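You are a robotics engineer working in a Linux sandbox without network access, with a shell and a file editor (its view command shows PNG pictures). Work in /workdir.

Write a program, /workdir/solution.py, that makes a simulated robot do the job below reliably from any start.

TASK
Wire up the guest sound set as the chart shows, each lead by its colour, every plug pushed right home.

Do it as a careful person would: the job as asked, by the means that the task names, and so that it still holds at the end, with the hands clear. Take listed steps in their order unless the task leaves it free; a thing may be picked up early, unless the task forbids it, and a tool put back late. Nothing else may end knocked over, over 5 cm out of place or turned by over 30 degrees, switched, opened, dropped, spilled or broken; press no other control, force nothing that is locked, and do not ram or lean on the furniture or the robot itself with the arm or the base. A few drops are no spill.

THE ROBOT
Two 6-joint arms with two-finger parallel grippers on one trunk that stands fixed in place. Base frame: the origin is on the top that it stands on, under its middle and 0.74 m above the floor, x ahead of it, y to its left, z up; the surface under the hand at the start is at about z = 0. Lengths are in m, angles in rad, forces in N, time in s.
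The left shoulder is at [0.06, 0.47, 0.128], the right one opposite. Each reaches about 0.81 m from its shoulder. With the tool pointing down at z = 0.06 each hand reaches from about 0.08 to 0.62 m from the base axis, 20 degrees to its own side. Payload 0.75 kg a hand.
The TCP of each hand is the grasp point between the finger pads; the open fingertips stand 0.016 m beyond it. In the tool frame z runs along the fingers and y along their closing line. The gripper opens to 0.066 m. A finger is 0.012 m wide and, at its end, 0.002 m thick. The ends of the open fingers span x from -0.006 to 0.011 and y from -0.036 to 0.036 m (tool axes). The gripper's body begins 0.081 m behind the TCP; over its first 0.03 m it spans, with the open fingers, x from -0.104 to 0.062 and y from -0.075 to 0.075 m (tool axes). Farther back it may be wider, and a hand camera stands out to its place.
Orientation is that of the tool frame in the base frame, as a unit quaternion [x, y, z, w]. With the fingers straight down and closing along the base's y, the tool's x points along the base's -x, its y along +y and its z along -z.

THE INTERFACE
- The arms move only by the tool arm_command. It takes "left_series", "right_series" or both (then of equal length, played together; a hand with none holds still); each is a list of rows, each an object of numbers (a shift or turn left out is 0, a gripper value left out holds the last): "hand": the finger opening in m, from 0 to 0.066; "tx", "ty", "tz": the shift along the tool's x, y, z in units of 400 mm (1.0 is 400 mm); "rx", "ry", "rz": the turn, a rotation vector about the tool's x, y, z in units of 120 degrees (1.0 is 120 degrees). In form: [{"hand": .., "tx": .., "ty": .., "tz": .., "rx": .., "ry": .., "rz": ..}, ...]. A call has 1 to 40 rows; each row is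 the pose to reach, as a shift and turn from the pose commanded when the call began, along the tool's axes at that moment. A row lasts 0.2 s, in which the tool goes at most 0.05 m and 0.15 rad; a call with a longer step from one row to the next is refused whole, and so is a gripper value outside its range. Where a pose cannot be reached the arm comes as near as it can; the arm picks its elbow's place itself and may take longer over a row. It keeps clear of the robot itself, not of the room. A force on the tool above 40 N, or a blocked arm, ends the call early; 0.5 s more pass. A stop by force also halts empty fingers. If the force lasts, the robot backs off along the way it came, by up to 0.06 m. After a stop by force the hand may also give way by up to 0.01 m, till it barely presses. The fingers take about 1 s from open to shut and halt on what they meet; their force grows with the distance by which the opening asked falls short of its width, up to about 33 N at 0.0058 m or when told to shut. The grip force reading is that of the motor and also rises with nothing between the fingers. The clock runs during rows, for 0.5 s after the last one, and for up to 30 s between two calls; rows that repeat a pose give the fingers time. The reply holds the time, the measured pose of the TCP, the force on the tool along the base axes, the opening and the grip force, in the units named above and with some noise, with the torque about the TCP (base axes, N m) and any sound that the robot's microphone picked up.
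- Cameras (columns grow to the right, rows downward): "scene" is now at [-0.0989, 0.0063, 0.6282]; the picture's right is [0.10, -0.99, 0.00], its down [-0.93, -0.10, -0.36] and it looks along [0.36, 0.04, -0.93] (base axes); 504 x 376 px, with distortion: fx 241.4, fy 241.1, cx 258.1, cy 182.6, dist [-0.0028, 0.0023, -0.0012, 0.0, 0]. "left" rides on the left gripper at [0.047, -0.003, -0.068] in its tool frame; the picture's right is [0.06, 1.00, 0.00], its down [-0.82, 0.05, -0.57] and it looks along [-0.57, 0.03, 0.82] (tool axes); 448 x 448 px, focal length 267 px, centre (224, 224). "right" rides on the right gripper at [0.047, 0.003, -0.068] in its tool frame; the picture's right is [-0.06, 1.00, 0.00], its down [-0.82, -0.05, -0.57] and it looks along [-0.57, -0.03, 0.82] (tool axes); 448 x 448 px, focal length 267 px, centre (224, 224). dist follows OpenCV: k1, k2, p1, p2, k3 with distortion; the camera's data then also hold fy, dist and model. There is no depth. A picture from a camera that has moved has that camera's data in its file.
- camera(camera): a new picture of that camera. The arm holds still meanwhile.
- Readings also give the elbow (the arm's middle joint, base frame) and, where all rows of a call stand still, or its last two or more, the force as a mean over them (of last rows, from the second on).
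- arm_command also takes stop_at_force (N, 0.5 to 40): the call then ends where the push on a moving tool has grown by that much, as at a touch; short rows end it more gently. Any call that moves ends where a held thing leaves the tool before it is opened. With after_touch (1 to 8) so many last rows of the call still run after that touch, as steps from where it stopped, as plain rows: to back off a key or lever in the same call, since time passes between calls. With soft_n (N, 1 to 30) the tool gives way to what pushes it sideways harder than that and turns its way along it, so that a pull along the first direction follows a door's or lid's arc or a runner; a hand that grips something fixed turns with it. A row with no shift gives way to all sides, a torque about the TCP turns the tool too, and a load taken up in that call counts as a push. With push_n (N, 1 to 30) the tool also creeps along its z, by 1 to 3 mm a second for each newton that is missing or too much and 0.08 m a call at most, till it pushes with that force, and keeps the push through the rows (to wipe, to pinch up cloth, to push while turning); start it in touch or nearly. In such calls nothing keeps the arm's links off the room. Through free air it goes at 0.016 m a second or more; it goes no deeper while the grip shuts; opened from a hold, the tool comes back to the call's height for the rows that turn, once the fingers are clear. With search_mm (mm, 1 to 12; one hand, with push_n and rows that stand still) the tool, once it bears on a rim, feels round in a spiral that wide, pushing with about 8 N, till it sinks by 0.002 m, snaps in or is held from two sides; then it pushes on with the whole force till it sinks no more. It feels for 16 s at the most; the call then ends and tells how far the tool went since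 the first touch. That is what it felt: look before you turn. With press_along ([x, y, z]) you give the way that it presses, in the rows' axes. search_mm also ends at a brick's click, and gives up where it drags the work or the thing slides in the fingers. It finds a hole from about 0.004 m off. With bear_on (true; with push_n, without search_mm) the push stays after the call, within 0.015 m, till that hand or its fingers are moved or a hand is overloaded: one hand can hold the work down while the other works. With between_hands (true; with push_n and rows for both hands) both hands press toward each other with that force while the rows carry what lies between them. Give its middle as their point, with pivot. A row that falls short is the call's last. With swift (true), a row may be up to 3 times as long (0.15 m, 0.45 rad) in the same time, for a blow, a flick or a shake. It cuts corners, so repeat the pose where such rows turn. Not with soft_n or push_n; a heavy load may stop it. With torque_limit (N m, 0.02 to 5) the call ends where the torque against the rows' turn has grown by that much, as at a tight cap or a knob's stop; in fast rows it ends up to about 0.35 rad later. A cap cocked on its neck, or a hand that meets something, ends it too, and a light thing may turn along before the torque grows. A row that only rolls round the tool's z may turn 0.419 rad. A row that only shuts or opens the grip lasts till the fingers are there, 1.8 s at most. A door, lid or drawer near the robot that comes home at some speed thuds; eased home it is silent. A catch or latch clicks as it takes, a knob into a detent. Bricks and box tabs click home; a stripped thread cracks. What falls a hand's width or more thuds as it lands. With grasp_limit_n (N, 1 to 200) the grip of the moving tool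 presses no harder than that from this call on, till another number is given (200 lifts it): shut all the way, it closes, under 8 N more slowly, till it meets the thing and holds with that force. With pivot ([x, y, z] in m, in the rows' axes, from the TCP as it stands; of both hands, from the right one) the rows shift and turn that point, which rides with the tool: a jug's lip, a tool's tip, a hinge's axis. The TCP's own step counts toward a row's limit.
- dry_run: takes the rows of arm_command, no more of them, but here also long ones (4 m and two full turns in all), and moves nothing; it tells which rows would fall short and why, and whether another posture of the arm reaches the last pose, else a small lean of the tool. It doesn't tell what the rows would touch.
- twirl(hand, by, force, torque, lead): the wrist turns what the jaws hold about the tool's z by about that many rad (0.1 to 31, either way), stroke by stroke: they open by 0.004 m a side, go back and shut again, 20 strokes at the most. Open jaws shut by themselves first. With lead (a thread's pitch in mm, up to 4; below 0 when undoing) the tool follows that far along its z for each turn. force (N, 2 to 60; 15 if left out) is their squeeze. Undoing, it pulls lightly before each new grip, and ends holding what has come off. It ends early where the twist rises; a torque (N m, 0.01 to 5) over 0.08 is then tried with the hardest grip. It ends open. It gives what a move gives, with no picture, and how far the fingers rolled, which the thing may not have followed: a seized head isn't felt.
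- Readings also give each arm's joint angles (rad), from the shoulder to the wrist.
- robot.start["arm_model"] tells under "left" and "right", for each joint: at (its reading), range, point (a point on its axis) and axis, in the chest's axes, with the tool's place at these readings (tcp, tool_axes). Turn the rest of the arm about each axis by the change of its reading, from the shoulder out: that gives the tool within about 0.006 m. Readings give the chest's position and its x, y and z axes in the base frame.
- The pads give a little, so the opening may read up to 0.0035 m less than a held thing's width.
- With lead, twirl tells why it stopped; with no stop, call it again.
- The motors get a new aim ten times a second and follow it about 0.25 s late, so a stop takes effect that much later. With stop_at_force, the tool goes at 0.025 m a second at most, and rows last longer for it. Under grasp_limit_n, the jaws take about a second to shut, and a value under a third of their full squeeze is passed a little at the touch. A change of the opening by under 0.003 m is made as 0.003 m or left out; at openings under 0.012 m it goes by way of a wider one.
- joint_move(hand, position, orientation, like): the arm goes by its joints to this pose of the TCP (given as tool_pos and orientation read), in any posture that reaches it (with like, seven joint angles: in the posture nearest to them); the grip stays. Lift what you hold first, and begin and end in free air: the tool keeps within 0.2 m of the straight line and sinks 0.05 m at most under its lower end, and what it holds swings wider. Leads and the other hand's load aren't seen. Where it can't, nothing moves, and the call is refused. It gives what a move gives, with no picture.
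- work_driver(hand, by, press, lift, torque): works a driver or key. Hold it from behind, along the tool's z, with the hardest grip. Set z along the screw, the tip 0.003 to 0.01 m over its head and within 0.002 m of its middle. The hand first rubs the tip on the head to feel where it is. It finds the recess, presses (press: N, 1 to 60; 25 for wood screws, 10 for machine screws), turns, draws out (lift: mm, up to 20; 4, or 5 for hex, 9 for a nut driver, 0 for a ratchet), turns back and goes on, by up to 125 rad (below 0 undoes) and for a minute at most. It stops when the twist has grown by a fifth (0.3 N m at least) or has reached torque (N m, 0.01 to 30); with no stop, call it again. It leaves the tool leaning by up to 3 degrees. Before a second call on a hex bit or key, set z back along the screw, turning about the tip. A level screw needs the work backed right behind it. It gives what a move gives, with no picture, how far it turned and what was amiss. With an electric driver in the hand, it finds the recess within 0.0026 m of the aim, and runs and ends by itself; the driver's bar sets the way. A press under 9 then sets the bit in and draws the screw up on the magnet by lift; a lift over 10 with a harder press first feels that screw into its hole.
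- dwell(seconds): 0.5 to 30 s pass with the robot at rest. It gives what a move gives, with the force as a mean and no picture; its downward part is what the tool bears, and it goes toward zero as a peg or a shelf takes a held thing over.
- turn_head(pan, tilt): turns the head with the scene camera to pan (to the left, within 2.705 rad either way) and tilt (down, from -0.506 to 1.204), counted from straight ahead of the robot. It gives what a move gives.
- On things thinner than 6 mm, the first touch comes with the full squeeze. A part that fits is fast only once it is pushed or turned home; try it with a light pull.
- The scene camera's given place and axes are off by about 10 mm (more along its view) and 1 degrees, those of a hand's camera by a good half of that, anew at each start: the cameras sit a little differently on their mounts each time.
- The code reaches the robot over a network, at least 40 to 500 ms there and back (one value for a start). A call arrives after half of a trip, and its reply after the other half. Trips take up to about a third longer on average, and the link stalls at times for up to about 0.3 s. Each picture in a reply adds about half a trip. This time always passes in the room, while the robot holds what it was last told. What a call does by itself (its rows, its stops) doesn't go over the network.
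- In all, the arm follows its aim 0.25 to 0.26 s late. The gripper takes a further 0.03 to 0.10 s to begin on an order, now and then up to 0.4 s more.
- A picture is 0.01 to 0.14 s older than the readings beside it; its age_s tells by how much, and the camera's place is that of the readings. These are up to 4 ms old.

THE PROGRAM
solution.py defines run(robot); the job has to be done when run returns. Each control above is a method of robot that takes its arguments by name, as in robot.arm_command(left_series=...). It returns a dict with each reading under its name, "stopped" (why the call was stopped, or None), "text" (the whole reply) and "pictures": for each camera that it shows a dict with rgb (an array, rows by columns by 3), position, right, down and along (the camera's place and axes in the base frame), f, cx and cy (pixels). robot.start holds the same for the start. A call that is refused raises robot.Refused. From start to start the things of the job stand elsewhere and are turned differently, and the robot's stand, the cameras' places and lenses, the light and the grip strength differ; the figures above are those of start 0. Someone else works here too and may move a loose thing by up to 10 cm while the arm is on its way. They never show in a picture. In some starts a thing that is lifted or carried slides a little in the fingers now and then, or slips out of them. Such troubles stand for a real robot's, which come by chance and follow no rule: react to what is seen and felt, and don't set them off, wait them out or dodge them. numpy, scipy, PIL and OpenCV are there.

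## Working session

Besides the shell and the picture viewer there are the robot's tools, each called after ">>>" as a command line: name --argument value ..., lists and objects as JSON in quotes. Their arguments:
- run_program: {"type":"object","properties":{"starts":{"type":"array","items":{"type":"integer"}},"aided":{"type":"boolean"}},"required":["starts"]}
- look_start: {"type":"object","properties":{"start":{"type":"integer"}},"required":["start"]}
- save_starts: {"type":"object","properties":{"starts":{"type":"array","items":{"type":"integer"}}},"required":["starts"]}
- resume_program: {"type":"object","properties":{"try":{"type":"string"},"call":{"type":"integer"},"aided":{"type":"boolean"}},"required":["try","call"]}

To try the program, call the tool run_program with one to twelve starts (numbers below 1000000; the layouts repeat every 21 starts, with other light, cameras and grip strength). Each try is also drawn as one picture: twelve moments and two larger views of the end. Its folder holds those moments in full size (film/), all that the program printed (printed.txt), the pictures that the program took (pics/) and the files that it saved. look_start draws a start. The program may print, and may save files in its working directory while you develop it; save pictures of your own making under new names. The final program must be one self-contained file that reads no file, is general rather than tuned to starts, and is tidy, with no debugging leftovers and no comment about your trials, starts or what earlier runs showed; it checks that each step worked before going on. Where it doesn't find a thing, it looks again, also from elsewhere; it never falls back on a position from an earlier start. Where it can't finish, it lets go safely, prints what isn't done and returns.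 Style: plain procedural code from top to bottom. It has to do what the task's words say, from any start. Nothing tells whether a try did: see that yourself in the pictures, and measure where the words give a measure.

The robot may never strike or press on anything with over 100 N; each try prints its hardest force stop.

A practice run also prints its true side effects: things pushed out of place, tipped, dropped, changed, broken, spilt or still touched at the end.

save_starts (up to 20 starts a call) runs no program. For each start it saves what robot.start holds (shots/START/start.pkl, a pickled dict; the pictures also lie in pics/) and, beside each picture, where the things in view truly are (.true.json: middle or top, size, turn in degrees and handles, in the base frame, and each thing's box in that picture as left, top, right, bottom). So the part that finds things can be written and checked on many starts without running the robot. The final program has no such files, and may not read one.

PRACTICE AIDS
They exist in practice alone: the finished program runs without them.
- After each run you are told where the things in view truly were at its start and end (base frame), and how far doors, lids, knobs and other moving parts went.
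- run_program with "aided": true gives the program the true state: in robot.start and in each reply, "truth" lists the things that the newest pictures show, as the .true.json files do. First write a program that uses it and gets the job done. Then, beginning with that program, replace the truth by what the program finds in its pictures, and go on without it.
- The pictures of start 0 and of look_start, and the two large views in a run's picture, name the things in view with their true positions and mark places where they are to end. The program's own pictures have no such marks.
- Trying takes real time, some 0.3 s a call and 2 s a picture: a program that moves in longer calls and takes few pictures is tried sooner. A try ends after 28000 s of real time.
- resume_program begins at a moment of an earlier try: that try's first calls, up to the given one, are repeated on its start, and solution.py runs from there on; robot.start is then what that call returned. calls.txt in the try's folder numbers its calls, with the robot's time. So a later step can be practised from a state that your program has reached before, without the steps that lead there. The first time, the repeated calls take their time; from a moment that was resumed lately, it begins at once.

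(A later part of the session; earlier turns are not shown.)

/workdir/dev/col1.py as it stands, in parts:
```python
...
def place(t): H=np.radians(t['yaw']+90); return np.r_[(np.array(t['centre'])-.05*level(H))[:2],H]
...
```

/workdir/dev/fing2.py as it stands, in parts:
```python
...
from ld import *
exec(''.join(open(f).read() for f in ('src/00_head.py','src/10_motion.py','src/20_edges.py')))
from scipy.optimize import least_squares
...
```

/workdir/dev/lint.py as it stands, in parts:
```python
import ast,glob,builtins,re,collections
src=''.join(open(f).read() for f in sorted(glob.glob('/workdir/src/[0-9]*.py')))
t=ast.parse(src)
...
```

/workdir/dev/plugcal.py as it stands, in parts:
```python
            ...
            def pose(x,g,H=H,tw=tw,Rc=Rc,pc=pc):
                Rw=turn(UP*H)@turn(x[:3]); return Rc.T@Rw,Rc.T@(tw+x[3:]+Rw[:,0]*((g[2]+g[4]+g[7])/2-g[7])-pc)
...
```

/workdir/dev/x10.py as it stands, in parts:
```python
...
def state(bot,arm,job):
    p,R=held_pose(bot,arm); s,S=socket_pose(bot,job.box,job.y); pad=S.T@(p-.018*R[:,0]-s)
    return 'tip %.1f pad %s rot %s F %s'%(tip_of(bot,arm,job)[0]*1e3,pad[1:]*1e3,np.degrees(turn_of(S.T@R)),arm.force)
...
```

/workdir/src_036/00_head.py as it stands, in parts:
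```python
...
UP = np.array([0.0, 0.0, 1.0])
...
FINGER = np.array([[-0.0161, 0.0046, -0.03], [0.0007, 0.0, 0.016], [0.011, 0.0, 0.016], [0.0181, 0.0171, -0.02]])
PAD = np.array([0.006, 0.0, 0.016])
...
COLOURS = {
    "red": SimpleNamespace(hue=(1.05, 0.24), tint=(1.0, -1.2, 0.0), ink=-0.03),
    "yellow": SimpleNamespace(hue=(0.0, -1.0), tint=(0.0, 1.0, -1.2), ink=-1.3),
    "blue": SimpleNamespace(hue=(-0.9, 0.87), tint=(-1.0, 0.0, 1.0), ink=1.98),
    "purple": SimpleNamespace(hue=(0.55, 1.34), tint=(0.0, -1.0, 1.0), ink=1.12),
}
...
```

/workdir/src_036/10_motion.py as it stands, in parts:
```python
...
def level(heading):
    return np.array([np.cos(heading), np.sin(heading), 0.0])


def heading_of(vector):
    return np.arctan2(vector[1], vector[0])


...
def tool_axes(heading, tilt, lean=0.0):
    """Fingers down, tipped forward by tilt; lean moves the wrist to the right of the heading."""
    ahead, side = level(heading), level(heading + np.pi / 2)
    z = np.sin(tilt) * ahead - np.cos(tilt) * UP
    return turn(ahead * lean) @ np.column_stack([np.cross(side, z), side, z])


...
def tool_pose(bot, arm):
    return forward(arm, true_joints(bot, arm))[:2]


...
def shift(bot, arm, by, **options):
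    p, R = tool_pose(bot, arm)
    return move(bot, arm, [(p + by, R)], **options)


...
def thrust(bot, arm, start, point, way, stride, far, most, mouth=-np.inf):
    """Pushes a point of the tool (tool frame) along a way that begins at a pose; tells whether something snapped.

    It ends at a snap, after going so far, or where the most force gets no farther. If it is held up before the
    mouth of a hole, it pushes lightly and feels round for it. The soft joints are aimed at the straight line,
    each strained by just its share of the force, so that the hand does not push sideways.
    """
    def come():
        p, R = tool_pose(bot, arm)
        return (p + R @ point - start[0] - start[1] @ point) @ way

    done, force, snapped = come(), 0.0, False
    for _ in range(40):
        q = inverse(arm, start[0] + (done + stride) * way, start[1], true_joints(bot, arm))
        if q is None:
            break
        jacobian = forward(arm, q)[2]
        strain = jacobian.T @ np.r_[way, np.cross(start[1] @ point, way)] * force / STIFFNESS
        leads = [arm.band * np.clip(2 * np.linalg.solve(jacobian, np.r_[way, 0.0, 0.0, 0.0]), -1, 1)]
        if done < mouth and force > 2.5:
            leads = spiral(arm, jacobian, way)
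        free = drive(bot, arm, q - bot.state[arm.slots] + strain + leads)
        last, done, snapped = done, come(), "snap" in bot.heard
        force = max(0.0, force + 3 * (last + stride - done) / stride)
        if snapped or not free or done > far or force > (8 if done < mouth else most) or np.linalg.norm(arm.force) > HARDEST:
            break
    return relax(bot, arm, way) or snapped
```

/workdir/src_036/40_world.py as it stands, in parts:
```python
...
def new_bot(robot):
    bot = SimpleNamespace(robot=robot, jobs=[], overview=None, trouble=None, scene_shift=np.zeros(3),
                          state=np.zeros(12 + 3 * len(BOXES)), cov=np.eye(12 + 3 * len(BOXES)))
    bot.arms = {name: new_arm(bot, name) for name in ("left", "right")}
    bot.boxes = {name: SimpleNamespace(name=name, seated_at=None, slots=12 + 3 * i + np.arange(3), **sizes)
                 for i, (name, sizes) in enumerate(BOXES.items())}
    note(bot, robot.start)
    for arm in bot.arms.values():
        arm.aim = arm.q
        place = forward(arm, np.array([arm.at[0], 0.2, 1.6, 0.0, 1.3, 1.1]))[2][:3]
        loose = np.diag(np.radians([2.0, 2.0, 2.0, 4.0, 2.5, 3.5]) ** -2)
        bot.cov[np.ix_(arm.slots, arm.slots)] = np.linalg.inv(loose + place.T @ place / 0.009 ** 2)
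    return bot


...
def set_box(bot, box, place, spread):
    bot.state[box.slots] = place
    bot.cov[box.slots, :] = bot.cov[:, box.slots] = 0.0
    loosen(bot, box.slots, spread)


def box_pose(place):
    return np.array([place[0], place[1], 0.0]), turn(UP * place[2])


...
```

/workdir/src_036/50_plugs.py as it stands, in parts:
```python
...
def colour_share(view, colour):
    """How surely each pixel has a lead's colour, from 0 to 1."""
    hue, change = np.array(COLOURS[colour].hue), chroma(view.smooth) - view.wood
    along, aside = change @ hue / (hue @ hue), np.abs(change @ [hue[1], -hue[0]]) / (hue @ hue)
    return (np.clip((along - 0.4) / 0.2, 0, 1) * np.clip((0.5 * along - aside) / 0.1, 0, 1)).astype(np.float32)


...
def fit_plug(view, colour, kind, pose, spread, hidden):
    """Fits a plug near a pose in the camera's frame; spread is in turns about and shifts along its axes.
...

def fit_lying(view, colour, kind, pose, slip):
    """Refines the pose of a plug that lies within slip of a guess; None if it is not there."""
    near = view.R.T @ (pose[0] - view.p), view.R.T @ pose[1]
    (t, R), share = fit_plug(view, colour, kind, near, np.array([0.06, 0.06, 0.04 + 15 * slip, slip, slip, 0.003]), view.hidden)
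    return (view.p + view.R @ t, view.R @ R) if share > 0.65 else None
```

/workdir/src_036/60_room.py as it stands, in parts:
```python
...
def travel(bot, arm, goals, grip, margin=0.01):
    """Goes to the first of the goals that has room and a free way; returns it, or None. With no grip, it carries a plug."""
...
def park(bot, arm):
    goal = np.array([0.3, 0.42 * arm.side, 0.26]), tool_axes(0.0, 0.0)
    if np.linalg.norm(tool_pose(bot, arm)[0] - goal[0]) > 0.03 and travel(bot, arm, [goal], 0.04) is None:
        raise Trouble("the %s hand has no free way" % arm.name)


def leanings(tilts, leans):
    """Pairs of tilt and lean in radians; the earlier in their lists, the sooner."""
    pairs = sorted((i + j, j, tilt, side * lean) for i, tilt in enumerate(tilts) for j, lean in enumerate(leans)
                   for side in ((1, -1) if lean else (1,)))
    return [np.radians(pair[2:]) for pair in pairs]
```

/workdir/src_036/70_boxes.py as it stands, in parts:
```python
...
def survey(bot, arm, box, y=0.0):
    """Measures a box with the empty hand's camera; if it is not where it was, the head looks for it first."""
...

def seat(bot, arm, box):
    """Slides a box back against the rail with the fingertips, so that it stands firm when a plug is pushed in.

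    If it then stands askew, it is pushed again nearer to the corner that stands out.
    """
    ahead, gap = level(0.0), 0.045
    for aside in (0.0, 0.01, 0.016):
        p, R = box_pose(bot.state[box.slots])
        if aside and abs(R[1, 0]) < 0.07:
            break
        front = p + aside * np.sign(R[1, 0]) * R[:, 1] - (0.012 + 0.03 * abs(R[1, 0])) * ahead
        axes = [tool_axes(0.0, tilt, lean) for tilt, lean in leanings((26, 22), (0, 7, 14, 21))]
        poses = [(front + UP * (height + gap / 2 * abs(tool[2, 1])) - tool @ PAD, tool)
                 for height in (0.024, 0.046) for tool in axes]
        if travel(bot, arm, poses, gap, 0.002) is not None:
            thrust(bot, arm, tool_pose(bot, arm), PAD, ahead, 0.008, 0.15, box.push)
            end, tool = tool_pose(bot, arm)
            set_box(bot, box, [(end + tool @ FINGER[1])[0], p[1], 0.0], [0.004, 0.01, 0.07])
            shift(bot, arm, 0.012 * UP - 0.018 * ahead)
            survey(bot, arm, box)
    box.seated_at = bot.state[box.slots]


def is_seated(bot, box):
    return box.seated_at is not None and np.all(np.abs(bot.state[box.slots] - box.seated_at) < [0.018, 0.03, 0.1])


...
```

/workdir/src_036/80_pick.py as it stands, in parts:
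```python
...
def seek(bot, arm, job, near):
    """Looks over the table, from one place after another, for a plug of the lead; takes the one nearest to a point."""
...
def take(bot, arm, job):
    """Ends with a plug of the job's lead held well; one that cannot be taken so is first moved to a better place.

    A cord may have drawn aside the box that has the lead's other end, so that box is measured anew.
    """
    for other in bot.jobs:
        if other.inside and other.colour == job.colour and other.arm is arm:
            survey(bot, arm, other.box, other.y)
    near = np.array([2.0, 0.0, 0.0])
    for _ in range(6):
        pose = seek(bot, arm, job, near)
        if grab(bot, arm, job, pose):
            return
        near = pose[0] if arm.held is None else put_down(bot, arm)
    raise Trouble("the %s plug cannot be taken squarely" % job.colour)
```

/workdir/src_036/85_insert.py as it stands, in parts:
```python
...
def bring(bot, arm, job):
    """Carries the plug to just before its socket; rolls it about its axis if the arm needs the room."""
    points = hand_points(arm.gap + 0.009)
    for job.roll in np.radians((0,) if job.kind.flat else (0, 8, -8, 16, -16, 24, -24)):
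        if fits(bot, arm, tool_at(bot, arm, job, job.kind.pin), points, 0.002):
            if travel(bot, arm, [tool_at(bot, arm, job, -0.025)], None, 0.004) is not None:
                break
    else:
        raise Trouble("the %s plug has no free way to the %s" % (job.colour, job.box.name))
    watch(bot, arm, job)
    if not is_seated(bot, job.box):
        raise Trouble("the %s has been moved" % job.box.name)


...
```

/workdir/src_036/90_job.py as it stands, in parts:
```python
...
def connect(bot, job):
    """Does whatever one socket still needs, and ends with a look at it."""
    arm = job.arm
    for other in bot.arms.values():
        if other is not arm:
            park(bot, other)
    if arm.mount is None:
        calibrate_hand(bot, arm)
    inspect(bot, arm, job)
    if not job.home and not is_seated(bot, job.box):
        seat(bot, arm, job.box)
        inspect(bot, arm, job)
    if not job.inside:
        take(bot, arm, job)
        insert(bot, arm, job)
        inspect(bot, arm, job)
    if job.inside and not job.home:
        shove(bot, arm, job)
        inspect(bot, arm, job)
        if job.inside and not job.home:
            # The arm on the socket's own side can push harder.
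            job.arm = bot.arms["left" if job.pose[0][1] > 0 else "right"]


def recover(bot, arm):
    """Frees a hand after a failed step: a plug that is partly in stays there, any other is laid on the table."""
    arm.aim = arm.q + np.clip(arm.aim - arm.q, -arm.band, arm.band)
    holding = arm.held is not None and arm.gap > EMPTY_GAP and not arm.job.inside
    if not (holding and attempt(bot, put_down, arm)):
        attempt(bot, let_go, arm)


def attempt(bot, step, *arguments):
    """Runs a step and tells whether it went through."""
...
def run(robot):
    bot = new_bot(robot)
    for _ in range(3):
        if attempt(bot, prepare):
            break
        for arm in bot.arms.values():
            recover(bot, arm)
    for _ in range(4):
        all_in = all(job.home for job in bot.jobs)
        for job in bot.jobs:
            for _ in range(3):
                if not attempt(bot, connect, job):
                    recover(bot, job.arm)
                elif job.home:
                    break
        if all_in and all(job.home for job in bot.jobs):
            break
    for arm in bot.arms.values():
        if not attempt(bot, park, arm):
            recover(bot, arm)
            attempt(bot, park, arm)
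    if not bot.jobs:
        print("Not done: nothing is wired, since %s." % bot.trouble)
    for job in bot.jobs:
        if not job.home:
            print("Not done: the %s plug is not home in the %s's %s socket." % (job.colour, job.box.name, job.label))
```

```bash
cd /workdir && grep seek /tmp/ev.txt | awk '{ok=0; if (match($0,/.[01]\.[0-9][0-9] \([0-9]+, [0-9]+\).\]/)) { s=substr($0,RSTART+1,4)+0; if (s>0.55) print } }' | cut -c1-130; tail -3 /tmp/ev.txt
```

```text
036_start5192 222 yellow seek (34, 65) ['0.52 (34, 65)', '1.00 (30, 30)', '1.00 (31, 31)'] [251. 160.   5.]
036_start5192 231 yellow seek (48, 67) ['0.72 (48, 67)', '1.00 (33, 33)', '1.00 (41, 41)'] [250. 159.   7.]
036_start5192 247 yellow seek (33, 65) ['0.64 (42, 66)', '1.00 (30, 30)', '1.00 (31, 31)'] [251. 160.   5.]
036_start5192 256 yellow seek (47, 67) ['0.72 (48, 67)', '1.00 (30, 30)', '1.00 (44, 44)'] [250. 160.   7.]
036_start5192 272 yellow seek (34, 65) ['0.51 (33, 65)', '1.00 (31, 31)', '1.00 (32, 32)'] [249. 161.   5.]
036_start5192 281 yellow seek (48, 67) ['0.72 (48, 67)', '1.00 (33, 33)', '1.00 (42, 42)'] [249. 160.   7.]
036_start5192 472 yellow seek (33, 65) ['0.54 (35, 65)', '1.00 (30, 30)', '1.00 (31, 31)'] [251. 161.   6.]
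036_start5192 474 yellow seek (13, 42) ['0.30 (12, 40)', '0.58 (18, 31)', '0.56 (19, 34)'] [214. 215.  11.]
036_start5192 481 yellow seek (49, 67) ['0.73 (49, 67)', '0.97 (33, 34)', '0.98 (43, 44)'] [249. 160.   7.]
036_start5192 497 yellow seek (34, 65) ['0.51 (33, 65)', '1.00 (31, 31)', '1.00 (32, 32)'] [251. 162.   5.]
036_start5192 506 yellow seek (48, 67) ['0.70 (47, 67)', '1.00 (34, 34)', '1.00 (43, 43)'] [250. 161.   7.]
036_start5192 522 yellow seek (34, 65) ['0.51 (33, 65)', '1.00 (31, 31)', '1.00 (32, 32)'] [251. 162.   5.]
036_start5192 531 yellow seek (50, 67) ['0.75 (50, 67)', '1.00 (39, 39)', '0.98 (45, 46)'] [250. 161.   8.]
036_start5192 562 yellow seek (33, 65) ['0.51 (33, 65)', '1.00 (31, 31)', '1.00 (32, 32)'] [251. 162.   5.]
036_start5192 571 yellow seek (49, 67) ['0.73 (49, 67)', '1.00 (33, 33)', '1.00 (40, 40)'] [249. 160.   7.]
036_start5235 91 yellow seek (12, 66) ['0.20 (13, 66)', '0.71 (24, 34)', '0.64 (25, 39)'] [236. 172.   7.]
036_start5235 400 blue seek (39, 51) ['0.76 (39, 51)', '0.76 (39, 51)', '0.76 (39, 51)'] [254.   3.   5.]
036_start5602 386 purple seek (50, 64) ['0.78 (50, 64)', '1.00 (38, 38)', '1.00 (44, 44)'] [ 246. -185.    4.]
036_start5602 442 purple seek (44, 62) ['0.71 (44, 62)', '1.00 (32, 32)', '1.00 (33, 33)'] [ 186. -181.    2.]
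036_start5602 453 purple seek (44, 62) ['0.71 (44, 62)', '1.00 (32, 32)', '1.00 (32, 32)'] [ 186. -181.    3.]
036_start5602 464 purple seek (44, 62) ['0.71 (44, 62)', '1.00 (32, 32)', '1.00 (34, 34)'] [ 186. -181.    2.]
036_start5602 493 purple seek (45, 62) ['0.73 (45, 62)', '1.00 (31, 31)', '1.00 (35, 35)'] [ 185. -182.    2.]
036_start5602 504 purple seek (45, 62) ['0.73 (45, 62)', '1.00 (32, 32)', '1.00 (34, 34)'] [ 186. -181.    3.]
036_start5602 537 purple seek (35, 56) ['0.62 (35, 56)', '0.70 (21, 24)', '0.70 (21, 25)'] [198. -13.   8.]
036_start5602 542 purple seek (26, 48) ['0.60 (37, 62)', '0.60 (18, 18)', '0.57 (17, 17)'] [201.  -9.   6.]
036_start5602 545 purple seek (43, 61) ['0.70 (43, 61)', '0.60 (18, 18)', '0.77 (23, 23)'] [200.  -9.   5.]
036_start5602 556 purple seek (39, 56) ['0.70 (39, 56)', '0.70 (21, 24)', '0.70 (21, 25)'] [202. -10.   8.]
036_start5602 590 purple seek (43, 63) ['0.66 (37, 56)', '0.70 (21, 24)', '0.70 (21, 26)'] [202. -10.   9.]
036_start5602 605 purple seek (44, 63) ['0.70 (44, 63)', '0.95 (35, 37)', '0.93 (37, 40)'] [184. -41.  10.]
036_start5602 625 purple seek (44, 62) ['0.71 (44, 62)', '1.00 (36, 36)', '1.00 (36, 36)'] [178. -29.   8.]
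036_start5602 690 purple seek (50, 63) ['0.79 (50, 63)', '0.90 (28, 31)', '0.90 (36, 40)'] [129. -97.   4.]
036_start5602 724 purple seek (43, 56) ['0.77 (43, 56)', '0.83 (25, 27)', '0.89 (34, 38)'] [127. -97.   3.]
033_start1009 223 red seek (50, 65) ['0.77 (50, 65)', '0.77 (50, 65)', '0.77 (50, 65)'] [250. 194.   1.]
033_start403 401 purple seek (49, 64) ['1.00 (64, 64)', '1.00 (48, 48)', '0.98 (49, 50)'] [ 167. -160.    2.]
033_start403 401 purple seek (49, 64) ['1.00 (64, 64)', '1.00 (48, 48)', '0.98 (49, 50)'] [ 167. -160.    2.]
033_start504 225 yellow seek (11, 53) ['0.20 (12, 60)', '0.21 (11, 52)', '0.21 (11, 53)'] [146. 236.   5.]
033_start504 225 yellow seek (24, 66) ['0.38 (25, 66)', '0.38 (25, 66)', '0.38 (25, 66)'] [ 60. 371.   6.]
```

View /workdir/view/m.png

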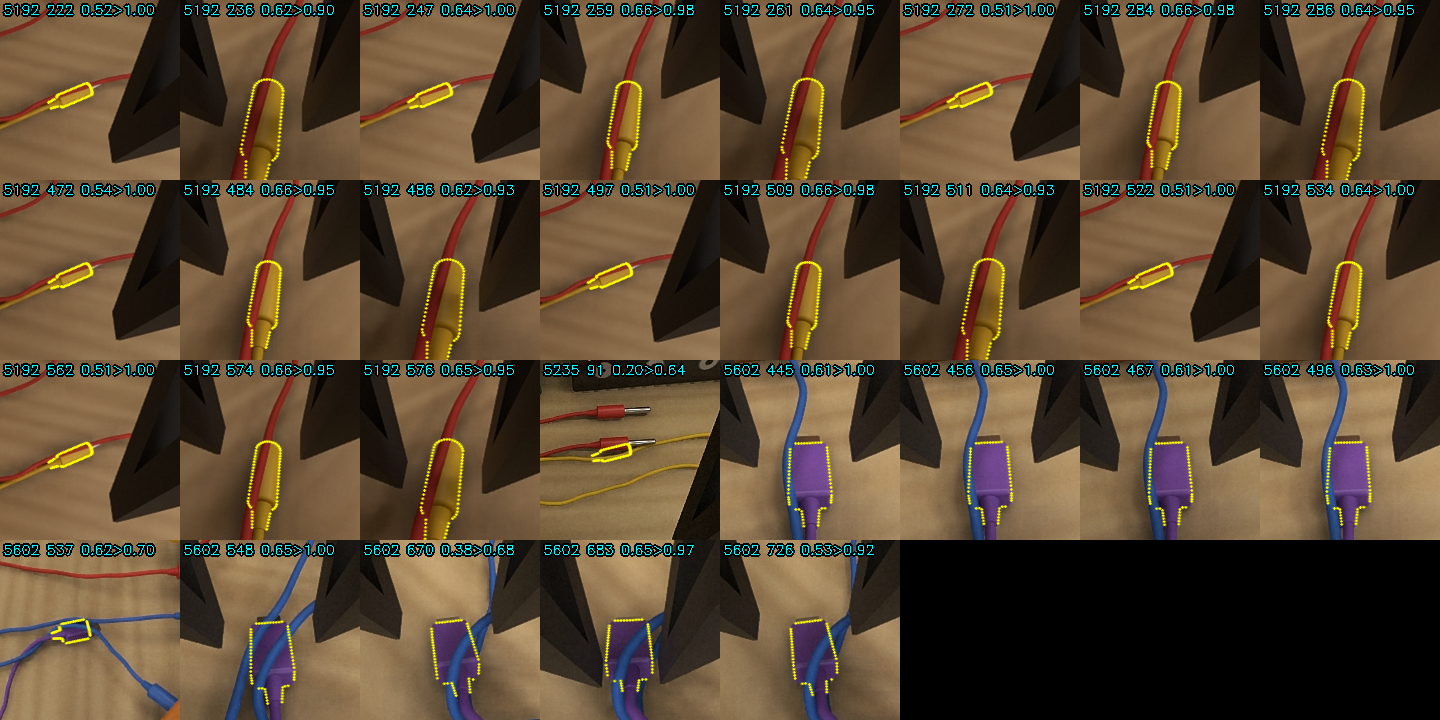

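```bash
cd /workdir && cat dev/ed.py && cat > /tmp/e.py <<'E'
exec(open('/workdir/dev/ed.py').read())
def rep(f,a,b):
    s=open('/workdir/src/'+f).read(); assert s.count(a)==1,(f,a); open('/workdir/src/'+f,'w').write(s.replace(a,b))
def between(f,a,z,b):
    s=open('/workdir/src/'+f).read(); i=s.index(a); j=s.index(z,i) if z else len(s); open('/workdir/src/'+f,'w').write(s[:i]+b+s[j:])
between('50_plugs.py','def fit_lying',None,'''def fit_lying(view, colour, kind, pose, slip):
    """Refines the pose of a plug that lies within slip of a guess; None if it is not there.

    Other cords may hide a part of its outline, if the rest fits all the better.
    """
    near = view.R.T @ (pose[0] - view.p), view.R.T @ pose[1]
    others = np.max([colour_share(view, other) for other in COLOURS if other != colour], axis=0)
    covered = np.maximum(view.hidden, cv2.dilate(np.float32(others > 0.5), np.ones((5, 5))))
    for hidden, least in ((view.hidden, 0.65), (covered, 0.8)):
        (t, R), share = fit_plug(view, colour, kind, near, np.array([0.06, 0.06, 0.04 + 15 * slip, slip, slip, 0.003]), hidden)
        if share > least:
            return view.p + view.R @ t, view.R @ R
    return None


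''')
between('70_boxes.py','def seat(','def is_seated','''def push_box(bot, arm, box, aside, goal):
    """Pushes a box's front with the open fingertips, so far aside of its middle, toward a goal; then measures it anew."""
    (p, R), heading, gap = box_pose(bot.state[box.slots]), bot.state[box.slots][2], 0.045
    course, facing = np.clip([heading_of(goal - p), 0.0], heading - 0.45, heading + 0.45)
    way, offset, before = level(course), aside * R[:, 1], 0.012 + 0.03 * abs(heading - facing)
    axes = [tool_axes(facing, tilt, lean) for tilt, lean in leanings((26, 22), (0, 7, 14, 21))]
    poses = [(p + offset - before * way + UP * (height + gap / 2 * abs(tool[2, 1])) - tool @ PAD, tool)
             for height in (0.024, 0.046) for tool in axes]
    if travel(bot, arm, poses, gap, 0.002) is not None:
        thrust(bot, arm, tool_pose(bot, arm), PAD, way, 0.008, before + (goal - p) @ way, box.push)
        end, tool = tool_pose(bot, arm)
        set_box(bot, box, [*(end + tool @ FINGER[1] - offset)[:2], facing], [0.004, 0.01, 0.07])
        shift(bot, arm, 0.012 * UP - 0.018 * level(facing))
        survey(bot, arm, box)


def seat(bot, arm, box):
    """Slides a box back against the rail, so that it stands firm when a plug is pushed in.

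    One that was drawn out of the row first goes toward its place. If it ends askew, it is pushed again nearer to the
    corner that stands out.
    """
    if box.seated_at is not None and abs(bot.state[box.slots][1] - box.seated_at[1]) > 0.012:
        push_box(bot, arm, box, 0.0, box_pose(box.seated_at - [0.02, 0.0, 0.0])[0])
    for aside in (0.0, 0.01, 0.016):
        x, y, heading = bot.state[box.slots]
        if aside and abs(heading) < 0.07:
            break
        push_box(bot, arm, box, aside * np.sign(heading), np.array([x + 0.14, y, 0.0]))
    box.seated_at = bot.state[box.slots]


''')
between('80_pick.py','    A cord may have drawn aside','        pose = seek(','''    A cord that is moved may draw a small box along, so such boxes are measured anew.
    """
    near = np.array([2.0, 0.0, 0.0])
    for k in range(6):
        for other in bot.jobs:
            if other.inside and other.arm is arm and len(other.box.sockets) == 1 and (k or other.colour == job.colour):
                survey(bot, arm, other.box)
''')
rep('90_job.py','    if not job.home and not is_seated(bot, job.box):','    if not is_seated(bot, job.box):')
rep('90_job.py','''    for _ in range(4):
        all_in = all(job.home for job in bot.jobs)
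''','''    # The last round only looks.
    for _ in range(5):
        bot.pushed = False
''')
rep('90_job.py','        if all_in and all(job.home for job in bot.jobs):','        if not bot.pushed and all(job.home for job in bot.jobs):')
rep('10_motion.py','    done, force, snapped = come(), 0.0, False\n','    done, force, snapped, bot.pushed = come(), 0.0, False, True\n')
rep('40_world.py','trouble=None, scene_shift','trouble=None, pushed=False, scene_shift')
E
python3 /tmp/e.py; sed -i 's/# The last round only looks./# The rounds go on till one finds every plug home without having pushed anything./' src/90_job.py; python3 dev/lint.py
cat > /tmp/r1.py <<'E'
RUN,CALL='036_start5602',581
def go(bot,job):
    for _ in range(3):
        if not attempt(bot, connect, job): recover(bot, job.arm)
        elif job.home: break
def STEP(bot):
    for j in [bot.jobs[5],bot.jobs[4],bot.jobs[7]]+bot.jobs[4:]: go(bot,j)
    park(bot,bot.arms['right']); bot.robot.camera(camera='scene')
E
dev/mk.sh dev/r.py /tmp/r1.py; grep CHART runs/036_start5602/dbg.txt
```

```text
import re
def sub(f,a,b,n=1):
    f='/workdir/src/'+f+'.py'; s=open(f).read(); assert s.count(a)>=1,(f,a); open(f,'w').write(s.replace(a,b) if n==0 else s.replace(a,b,n))
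def cut(f,name,new):
    f='/workdir/src/'+f+'.py'; s=open(f).read(); m=re.search(r'^def %s\(.*?(?=^\n\ndef |^\n\n# ---|\Z)'%name,s,re.S|re.M); assert m,(f,name)
    tail=s[m.end():]; new=new.strip('\n')
    open(f,'w').write(s[:m.start()]+(new+'\n'+(tail if tail.strip() else '\n\n') if new else tail.lstrip('\n')))
unused top ['run']
attrs never read {None}
lines 1542 longest 128 over130 0
[6] CHART [('yellow', 'jingl', 'OUT', 'l'), ('red', 'mic p', 'OUT', 'l'), ('red', 'audio', 'MIC', 'l'), ('yellow', 'audio', 'AUX', 'l'), ('purple', 'field', 'USB', 'r'), ('blue', 'headp', 'IN', 'r'), ('blue', 'audio', 'PHONES', 'r'), ('purple', 'audio', 'USB', 'r')]
```

>>> resume_program --try "036_start5602" --call 581

```text
start 5602: the program ran to its end; ended at 1120 s after 191 calls; force stops 0; side effects: none; picture: runs/037_start5602/film.png
truly, at the start (base frame, m): yellow lead middle [0.124, 0.243, 0.003]; yellow plug middle [0.127, 0.099, 0.006], turned -170.0 degrees; yellow plug middle [0.168, 0.106, 0.006], turned -170.0 degrees; red lead middle [0.228, 0.233, 0.003]; red plug middle [0.214, 0.082, 0.007], turned -177.0 degrees; red plug middle [0.256, 0.084, 0.007], turned -177.0 degrees; blue lead middle [0.2, -0.196, 0.004]; blue plug middle [0.167, -0.042, 0.007], turned 7.0 degrees; blue plug middle [0.21, -0.051, 0.007], turned 5.0 degrees; purple lead middle [0.253, -0.315, 0.003]; purple plug middle [0.237, -0.177, 0.006], turned -8.0 degrees; purple plug middle [0.278, -0.175, 0.006], turned 0.0 degrees; headphone amp middle [0.37, -0.18, 0.037], turned -86.0 degrees; mic preamp middle [0.38, 0.205, 0.037], turned -90.0 degrees; audio interface middle [0.343, 0.01, 0.039], turned -86.0 degrees; wiring chart middle [0.544, 0.037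, 0.139], turned -89.0 degrees
truly, at the end (base frame, m): yellow lead middle [0.191, 0.218, 0.012]; yellow plug middle [0.318, 0.094, 0.03], turned -90.0 degrees; yellow plug middle [0.318, 0.341, 0.03], turned -90.0 degrees; red lead middle [0.181, 0.122, 0.013]; red plug middle [0.326, 0.039, 0.03], turned -90.0 degrees; red plug middle [0.324, 0.205, 0.03], turned -90.0 degrees; blue lead middle [0.217, -0.096, 0.018]; blue plug middle [0.326, -0.021, 0.03], turned -90.0 degrees; blue plug middle [0.326, -0.207, 0.03], turned -90.0 degrees; purple lead middle [0.191, -0.2, 0.013]; purple plug middle [0.315, -0.076, 0.03], turned -90.0 degrees; purple plug middle [0.315, -0.328, 0.03], turned -90.0 degrees; jingle player middle [0.381, 0.341, 0.032], turned -90.0 degrees; field recorder middle [0.381, -0.328, 0.031], turned -90.0 degrees; headphone amp middle [0.381, -0.207, 0.037], turned -90.0 degrees; mic preamp middle [0.381, 0.205, 0.037], turned -90.0 degrees
```

```bash
cd /workdir && grep -v "hand on something" runs/037_start5602/dbg.txt | grep -v "watch\|settled\|back \|relaxed\| find\|lying\|push .* tip" | cut -c1-150
```

```text
[581] CONNECT blue headphone amp
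[583] see_box headphone amp True ((64, 71), (14, 14), (0, 0)) 0.8 [ 275.4 -123.6  -44.4]
[583] INSPECT blue headphone amp True out 0.2 (66, 66) [] []
[583] SEAT headphone amp
[585]     push 0 (array([ 264.1, -106.6,   42. ]), array([ 1.2,  6.4, -2.5]))
[586]     push 0 (array([ 263.1, -108.7,   43.2]), array([-0.8,  8.6, -1.8]))
[587]     push 3 (array([ 262.6, -110.8,   42.7]), array([-4. ,  8.9, -0.6]))
[588]     push 5 (array([ 266.4, -117.6,   43. ]), array([-6.2,  6. ,  0.8]))
[589]     push 5 (array([ 273.3, -127.9,   40.8]), array([-2.5,  8.5, -1.9]))
[590]     push 4 (array([ 273.6, -134. ,   40.2]), array([-3.7,  8.9, -1.9]))
[591]     push 4 (array([ 278.1, -140.5,   40. ]), array([-3.2,  7.6, -1.5]))
[592]     push 5 (array([ 282.3, -149.7,   40.2]), array([-2.9,  7.1, -2.3]))
[593]     push 4 (array([ 285.7, -156.6,   39.6]), array([-3.6,  7.8, -1.4]))
[594]     push 4 (array([ 290. , -163.8,   39.8]), array([-2.7,  7.7, -2.1]))
[595]     push 4 (array([ 293.1, -170.9,   40.2]), array([-3.2,  7.1, -1.5]))
[596]     push 4 (array([ 295.5, -177.8,   39.4]), array([-2.1,  6. , -1.5]))
[597]     push 4 (array([ 299. , -184.3,   40.6]), array([-3.8,  5.9, -1.3]))
[601] see_box headphone amp True ((56, 61), (14, 14), (0, 0)) 1.9 [ 309.7 -174.3  -18.4]
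[603]     push 0 (array([ 291.9, -175.4,   38.4]), array([-5.2, -4.9,  1. ]))
[604]     push 0 (array([ 294.4, -172.8,   38.7]), array([-10.2,  -5.4,   3.4]))
[605]     push 2 (array([ 298.4, -172.8,   39.4]), array([-9.2, -3.1,  2.5]))
[606]     push 4 (array([ 302.1, -170.7,   39. ]), array([-9.1, -1.5,  0.6]))
[607]     push 5 (array([ 306. , -170.4,   38.8]), array([-10.8,  -1.8,   0.3]))
[608]     push 7 (array([ 307.9, -169.7,   39.5]), array([-16.6,  -3.5,   3.6]))
[609]     push 9 (array([ 307.8, -169.9,   38.9]), array([-19.2,  -3.9,   5.4]))
[613] see_box headphone amp True ((48, 55), (14, 14), (0, 0)) 3.1 [ 316.1 -184.5   -9.4]
[615]     push 0 (array([ 302.5, -190.8,   62.1]), array([-4.8, -2.5, -0.4]))
[616]     push 0 (array([ 305.4, -190.4,   61.5]), array([-7. , -2.3, -0.6]))
[617]     push 2 (array([ 311.4, -192.1,   60.3]), array([-8.1, -2.2,  0.8]))
[618]     push 3 (array([ 314.3, -190. ,   60.7]), array([-11.1,  -3.3,   0.2]))
[619]     push 5 (array([ 314.8, -188.6,   60.4]), array([-16.3,  -3.6,  -1. ]))
[620]     push 7 (array([ 314.1, -188.6,   58.9]), array([-19.3,  -4.8,   1.4]))
[621]     push 11 (array([ 314.5, -188.3,   59.5]), array([-22.7,  -4.2,  -0.7]))
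[625] see_box headphone amp True ((53, 57), (15, 15), (0, 0)) 2.0 [ 322.8 -197.1    1.3]
[627] see_box headphone amp True ((66, 71), (14, 14), (0, 0)) 1.2 [ 322.8 -196.7    1.1]
[627] INSPECT blue headphone amp True out 0.1 (66, 66) [] []
[627] CONNECT purple field recorder
[629] see_box field recorder True ((66, 66), (3, 3), (0, 0)) 1.4 [ 325.6 -328.3    0.7]
[629] INSPECT purple field recorder True out 0.2 (62, 62) [] []
[629] CONNECT purple audio interface
[631] see_box audio interface True ((52, 62), (34, 34), (16, 16)) 1.2 [322.9   8.5   0.3]
[631] INSPECT purple audio interface False out 4.5 (0, 62) [] []
[633] see_box field recorder True ((55, 60), (3, 3), (0, 0)) 0.6 [ 325.5 -328.4    0.7]
[635] SEEK purple audio interface [ 239.3 -125.7    4.6] h-1 p-3
[635]   grasp firm st -19 gap 32 tilt 15 lean 0 floor 0.3 turn 0 cords 0
[638]   grasp MOVE st -54 gap 20 tilt 15 lean 0 floor 0.3 turn 0 cords 421
[644]   closed st -52.5 dep 2.3 tilt 20.1 yaw -0.0 roll 0.0 gap 3.4
[645]   HELD st -52.5 dep 2.3 tilt 20.1 yaw -0.0 roll 0.0 gap 3.4 False
[649] PUT DOWN [251.6 -74.1   7.6]
[651] see_box field recorder True ((61, 65), (3, 3), (0, 0)) 0.2 [ 325.5 -328.4    0.7]
[653] see_box headphone amp True ((64, 71), (14, 14), (0, 0)) 1.2 [ 324.3 -200.1    0.4]
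[655] SEEK purple audio interface [227.4 -93.7   4.6] h11 p-1
[655]   grasp firm st -19 gap 32 tilt 15 lean 0 floor 0.3 turn 0 cords 0
[657]   grasp MOVE st -54 gap 20 tilt 15 lean 0 floor 0.3 turn 0 cords 544
[661]   closed st -53.4 dep 4.8 tilt 17.4 yaw -0.0 roll 0.0 gap 4.2
[662]   HELD st -53.4 dep 4.8 tilt 17.4 yaw -0.0 roll 0.0 gap 4.5 False
[666] PUT DOWN [134.7  -5.9   7.7]
[669] see_box field recorder True ((60, 60), (3, 3), (0, 0)) 0.4 [ 325.6 -328.4    0.7]
[671] see_box headphone amp False ((16, 68), (2, 14), (0, 0)) 4.3 [ 324.3 -200.2    0.4]
[673] see_box headphone amp False ((27, 57), (0, 14), (0, 0)) 3.1 [ 324.3 -200.2    0.4]
[678] see_box headphone amp True ((68, 71), (14, 14), (0, 0)) 0.5 [ 306.1 -161.5  -24.9]
[681] SEEK purple audio interface [165.4 -14.   -0.1] h61 p-10
[681]   grasp firm st -19 gap 32 tilt 15 lean 0 floor 0.3 turn 0 cords 0
[683]   grasp MOVE st -5 gap 24 tilt 15 lean 0 floor 0.3 turn 0 cords 628
[689]   closed st -2.9 dep 2.3 tilt 20.4 yaw 0.0 roll 0.0 gap 17.4
[690]   HELD st -2.9 dep 2.3 tilt 20.4 yaw 0.0 roll 0.0 gap 17.4 False
[694] PUT DOWN [167.2  47.8   5.3]
[696] see_box field recorder True ((58, 65), (2, 3), (0, 0)) 0.3 [ 325.6 -328.4    0.7]
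[698] see_box headphone amp True ((65, 71), (14, 14), (0, 0)) 1.1 [ 305.  -160.4  -25. ]
[701] SEEK purple audio interface [163.1  36.3   1.2] h76 p-1
[701]   grasp firm st -19 gap 32 tilt 15 lean 0 floor 0.3 turn 0 cords 0
[703]   grasp firm st -19 gap 32 tilt 15 lean 0 floor 0.3 turn 0 cords 781
[707]   closed st -17.3 dep 4.1 tilt 17.4 yaw -0.0 roll 0.0 gap 16.8
[709]   HELD st -17.6 dep 4.7 tilt 17.6 yaw 0.5 roll 0.4 gap 16.8 True
[730] HEARD snap
[731]   THRUST True
[735] see_box audio interface True ((45, 58), (13, 13), (0, 0)) 1.6 [322.9   8.6   0.3]
[735] INSPECT purple audio interface True out 0.4 (62, 62) [] []
[735] CONNECT purple field recorder
[737] see_box field recorder True ((64, 65), (3, 3), (0, 0)) 0.7 [ 325.7 -328.3    0.7]
[737] INSPECT purple field recorder True out 0.3 (62, 62) [] []
[737] CONNECT blue headphone amp
[739] see_box headphone amp True ((66, 70), (14, 14), (0, 0)) 0.9 [ 305.2 -160.5  -25. ]
[739] INSPECT blue headphone amp True out 0.1 (65, 65) [] []
[739] SEAT headphone amp
[741]     push 0 (array([ 294.7, -138.3,   52.6]), array([ 1.4,  5.6, -2.2]))
[742]     push 0 (array([ 294.4, -140.7,   52.2]), array([-1. ,  7.3, -1.7]))
[743]     push 3 (array([ 294.1, -142.2,   52.5]), array([-3.5,  7.1, -1.3]))
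[744]     push 5 (array([ 302.6, -149.5,   52.3]), array([-2.7,  6.3, -0.9]))
[745]     push 4 (array([ 303.8, -154.4,   52. ]), array([-3.6,  7.8, -1.1]))
[746]     push 5 (array([ 306.3, -159.4,   52.1]), array([-5.9,  8.2, -1.6]))
[747]     push 6 (array([ 310.2, -166.6,   50.7]), array([-4.7,  6.8, -1.7]))
[748]     push 6 (array([ 314.7, -172.8,   50.6]), array([-7. ,  5.8, -2.5]))
[749]     push 6 (array([ 317. , -177.2,   49.7]), array([-8.7,  5.8, -2. ]))
[750]     push 8 (array([ 316.7, -181.8,   48.6]), array([-10.1,   5.8,  -1.6]))
[754] see_box headphone amp True ((55, 58), (14, 14), (0, 0)) 1.9 [ 324.5 -205.8   -0.4]
[756]     push 0 (array([ 315.9, -205.3,   36.1]), array([-6.7, -3.5,  1.6]))
[757]     push 1 (array([ 316.2, -202.3,   35.3]), array([-10.3,  -3.5,   1.5]))
[758]     push 4 (array([ 316.1, -202.1,   34.6]), array([-12.9,  -2. ,   0.8]))
[759]     push 7 (array([ 317. , -201.5,   35.3]), array([-16. ,  -2.4,   2.2]))
[760]     push 9 (array([ 316.9, -201. ,   34.9]), array([-19.1,  -4.4,  -0.1]))
[764] see_box headphone amp True ((66, 71), (14, 14), (0, 0)) 2.0 [ 325.  -206.6    0.8]
[766] see_box headphone amp True ((65, 71), (14, 14), (0, 0)) 1.6 [ 325.1 -206.4    0.7]
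[766] INSPECT blue headphone amp True out 0.1 (66, 66) [] []
[766] CONNECT blue audio interface
[768] see_box audio interface True ((40, 53), (25, 25), (0, 0)) 1.5 [322.7   8.7   0.4]
[768] INSPECT blue audio interface True out -0.1 (66, 66) [] []
[768] CONNECT purple audio interface
[770] see_box audio interface True ((53, 60), (13, 13), (0, 0)) 0.5 [322.7   8.7   0.4]
[770] INSPECT purple audio interface True out 0.4 (62, 62) [] []
```

View /workdir/runs/037_start5602/film.png

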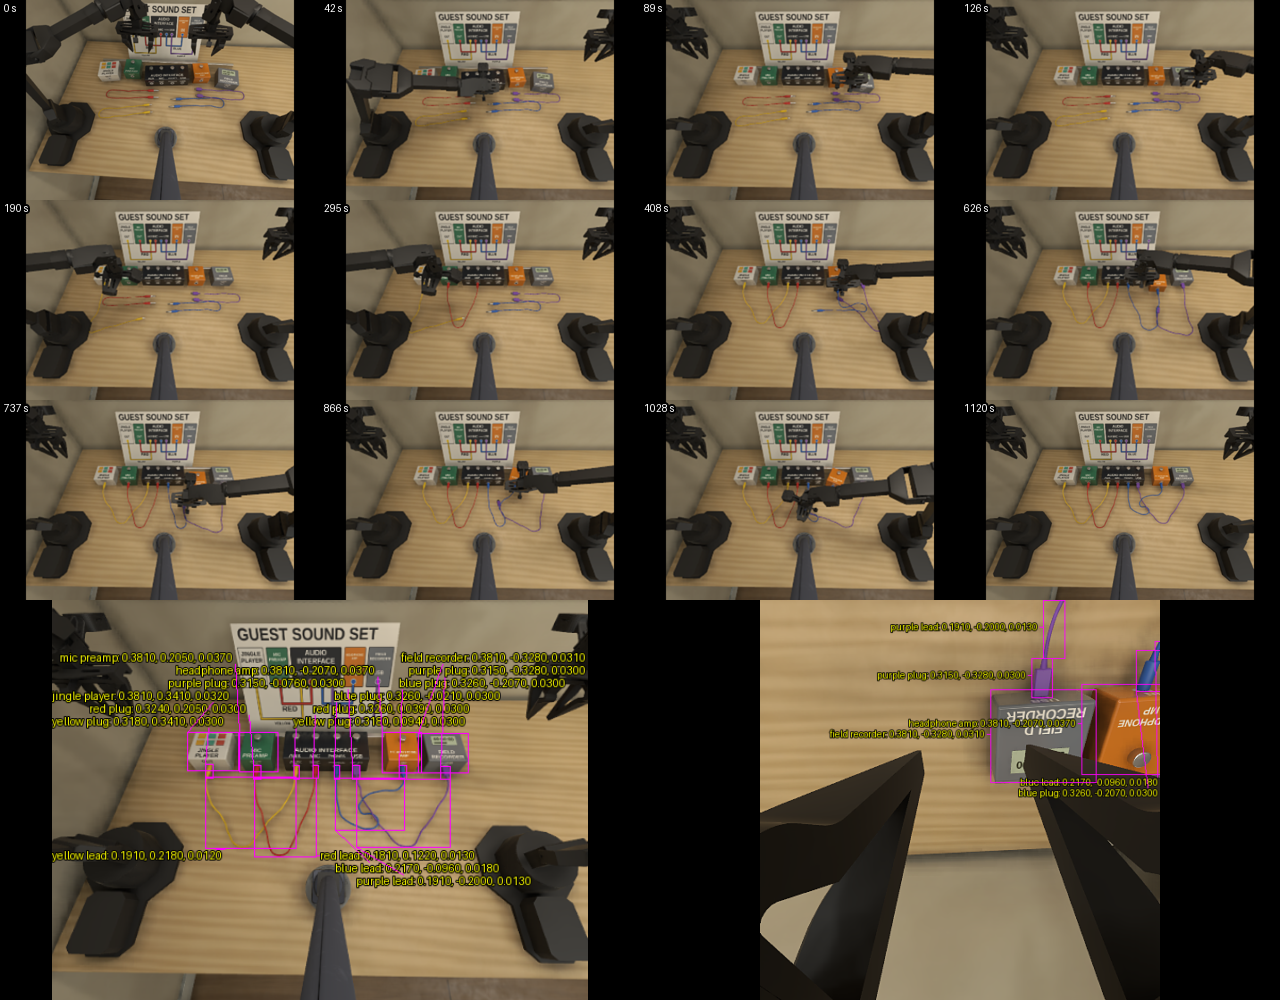

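```bash
cd /workdir && awk '/CONNECT red mic/{f=1} f{print} /CONNECT red audio/{if(f) exit}' runs/036_start5602/dbg.txt | grep -v "watch\|lying\|grasp" | cut -c1-150 | tail -25; ls runs/036_start5602
```

```text
[144]   HELD st -16.2 dep 3.7 tilt 13.8 yaw -0.2 roll 0.0 gap 12.6 True
[153]     push 0 tip [-2.3 -1.  -0.2] pad [-0.9 -0. ] rot [-0.4  0.2 -0.2] F [-3.2  3.5  0.2]
[154]     push 1 tip [ 1.3 -0.3  1. ] pad [-0.3  1.2] rot [-0.6  0.2  0. ] F [-2.8  2.9 -0.2]
[155]     push 0 tip [ 2.6 -0.4 -0.4] pad [-0.3 -0.1] rot [-0.3  0.3 -0.2] F [-2.8  3.9  0.6]
[156]     push 1 tip [ 6.5 -0.3  0. ] pad [-0.2  0.3] rot [-0.3  0.4 -0.1] F [-3.9  4.   0.5]
[157]     push 0 tip [ 7.9 -0.3  0.1] pad [-0.3  0.4] rot [-0.4  0.3 -0. ] F [-3.5  3.7  0.4]
[158]     push 1 tip [11.6 -0.4  0.3] pad [-0.5  0.5] rot [-0.5  0.3  0.1] F [-3.6  3.4  1.1]
[159]     push 0 tip [11.4 -0.3 -1. ] pad [-0.5 -0.4] rot [-0.4  0.7  0.3] F [-5.8  5.5  2.3]
[160]     push 3 tip [11.9 -0.6 -0.4] pad [-0.6  0.1] rot [-0.3  0.6 -0. ] F [-7.5  4.   0.3]
[161]     push 6 tip [13.4 -0.3 -0.6] pad [-0.2 -0.2] rot [-0.1  0.5 -0.2] F [-9.1  4.7 -0.7]
[162]     push 7 tip [17.4 -0.5 -0.1] pad [-0.4  0. ] rot [-0.1  0.2 -0.2] F [-7.7  2.2 -1.6]
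[163]     push 5 tip [18.9 -0.7 -0.4] pad [-0.4 -0.2] rot [-0.2  0.2 -0.3] F [-10.    5.3   1.7]
[164]     push 6 tip [19.2 -0.7 -0.1] pad [-0.4  0.3] rot [-0.3  0.5 -0.3] F [-12.9   6.4   1. ]
[165]     push 9 tip [19.4 -0.4 -0.8] pad [-0.1 -0.4] rot [-0.2  0.5 -0.3] F [-14.2   6.5   0.2]
[166]     push 12 tip [20.7 -0.3 -0.4] pad [ 0.  -0.1] rot [-0.1  0.3 -0.4] F [-15.5   4.2  -1. ]
[167]     push 13 tip [21.3 -0.6 -0.6] pad [-0.2 -0.3] rot [-0.1  0.3 -0.5] F [-19.    6.4   1.2]
[168]     push 15 tip [21.9 -0.3 -0.6] pad [ 0.3 -0.3] rot [-0.   0.3 -0.8] F [-21.6   5.9  -0.9]
[169] HEARD snap
[169]     push 18 tip [30.9  0.5  1.3] pad [1.  0.7] rot [-0.3 -0.6 -0.6] F [-15.5   3.6  -4.7]
[170]     back [ 1.4 -1.  -4.6] [-2.  0.  2. -2. -2.  0.]
[170]   relaxed [ 1.4 -1.  -4.6] [-2.  0.  2. -2. -2.  0.] [309.9 202.9  44.4]
[170]   THRUST True
[174] see_box mic preamp True ((58, 70), (15, 15), (0, 0)) 2.0 [323.5 202.6  -0.2]
[174] INSPECT red mic preamp True out 0.5 (63, 63) [] []
[174] CONNECT red audio interface
calls.txt
dbg.txt
film
film.png
log.pkl
pics
printed.txt
solution.py
```

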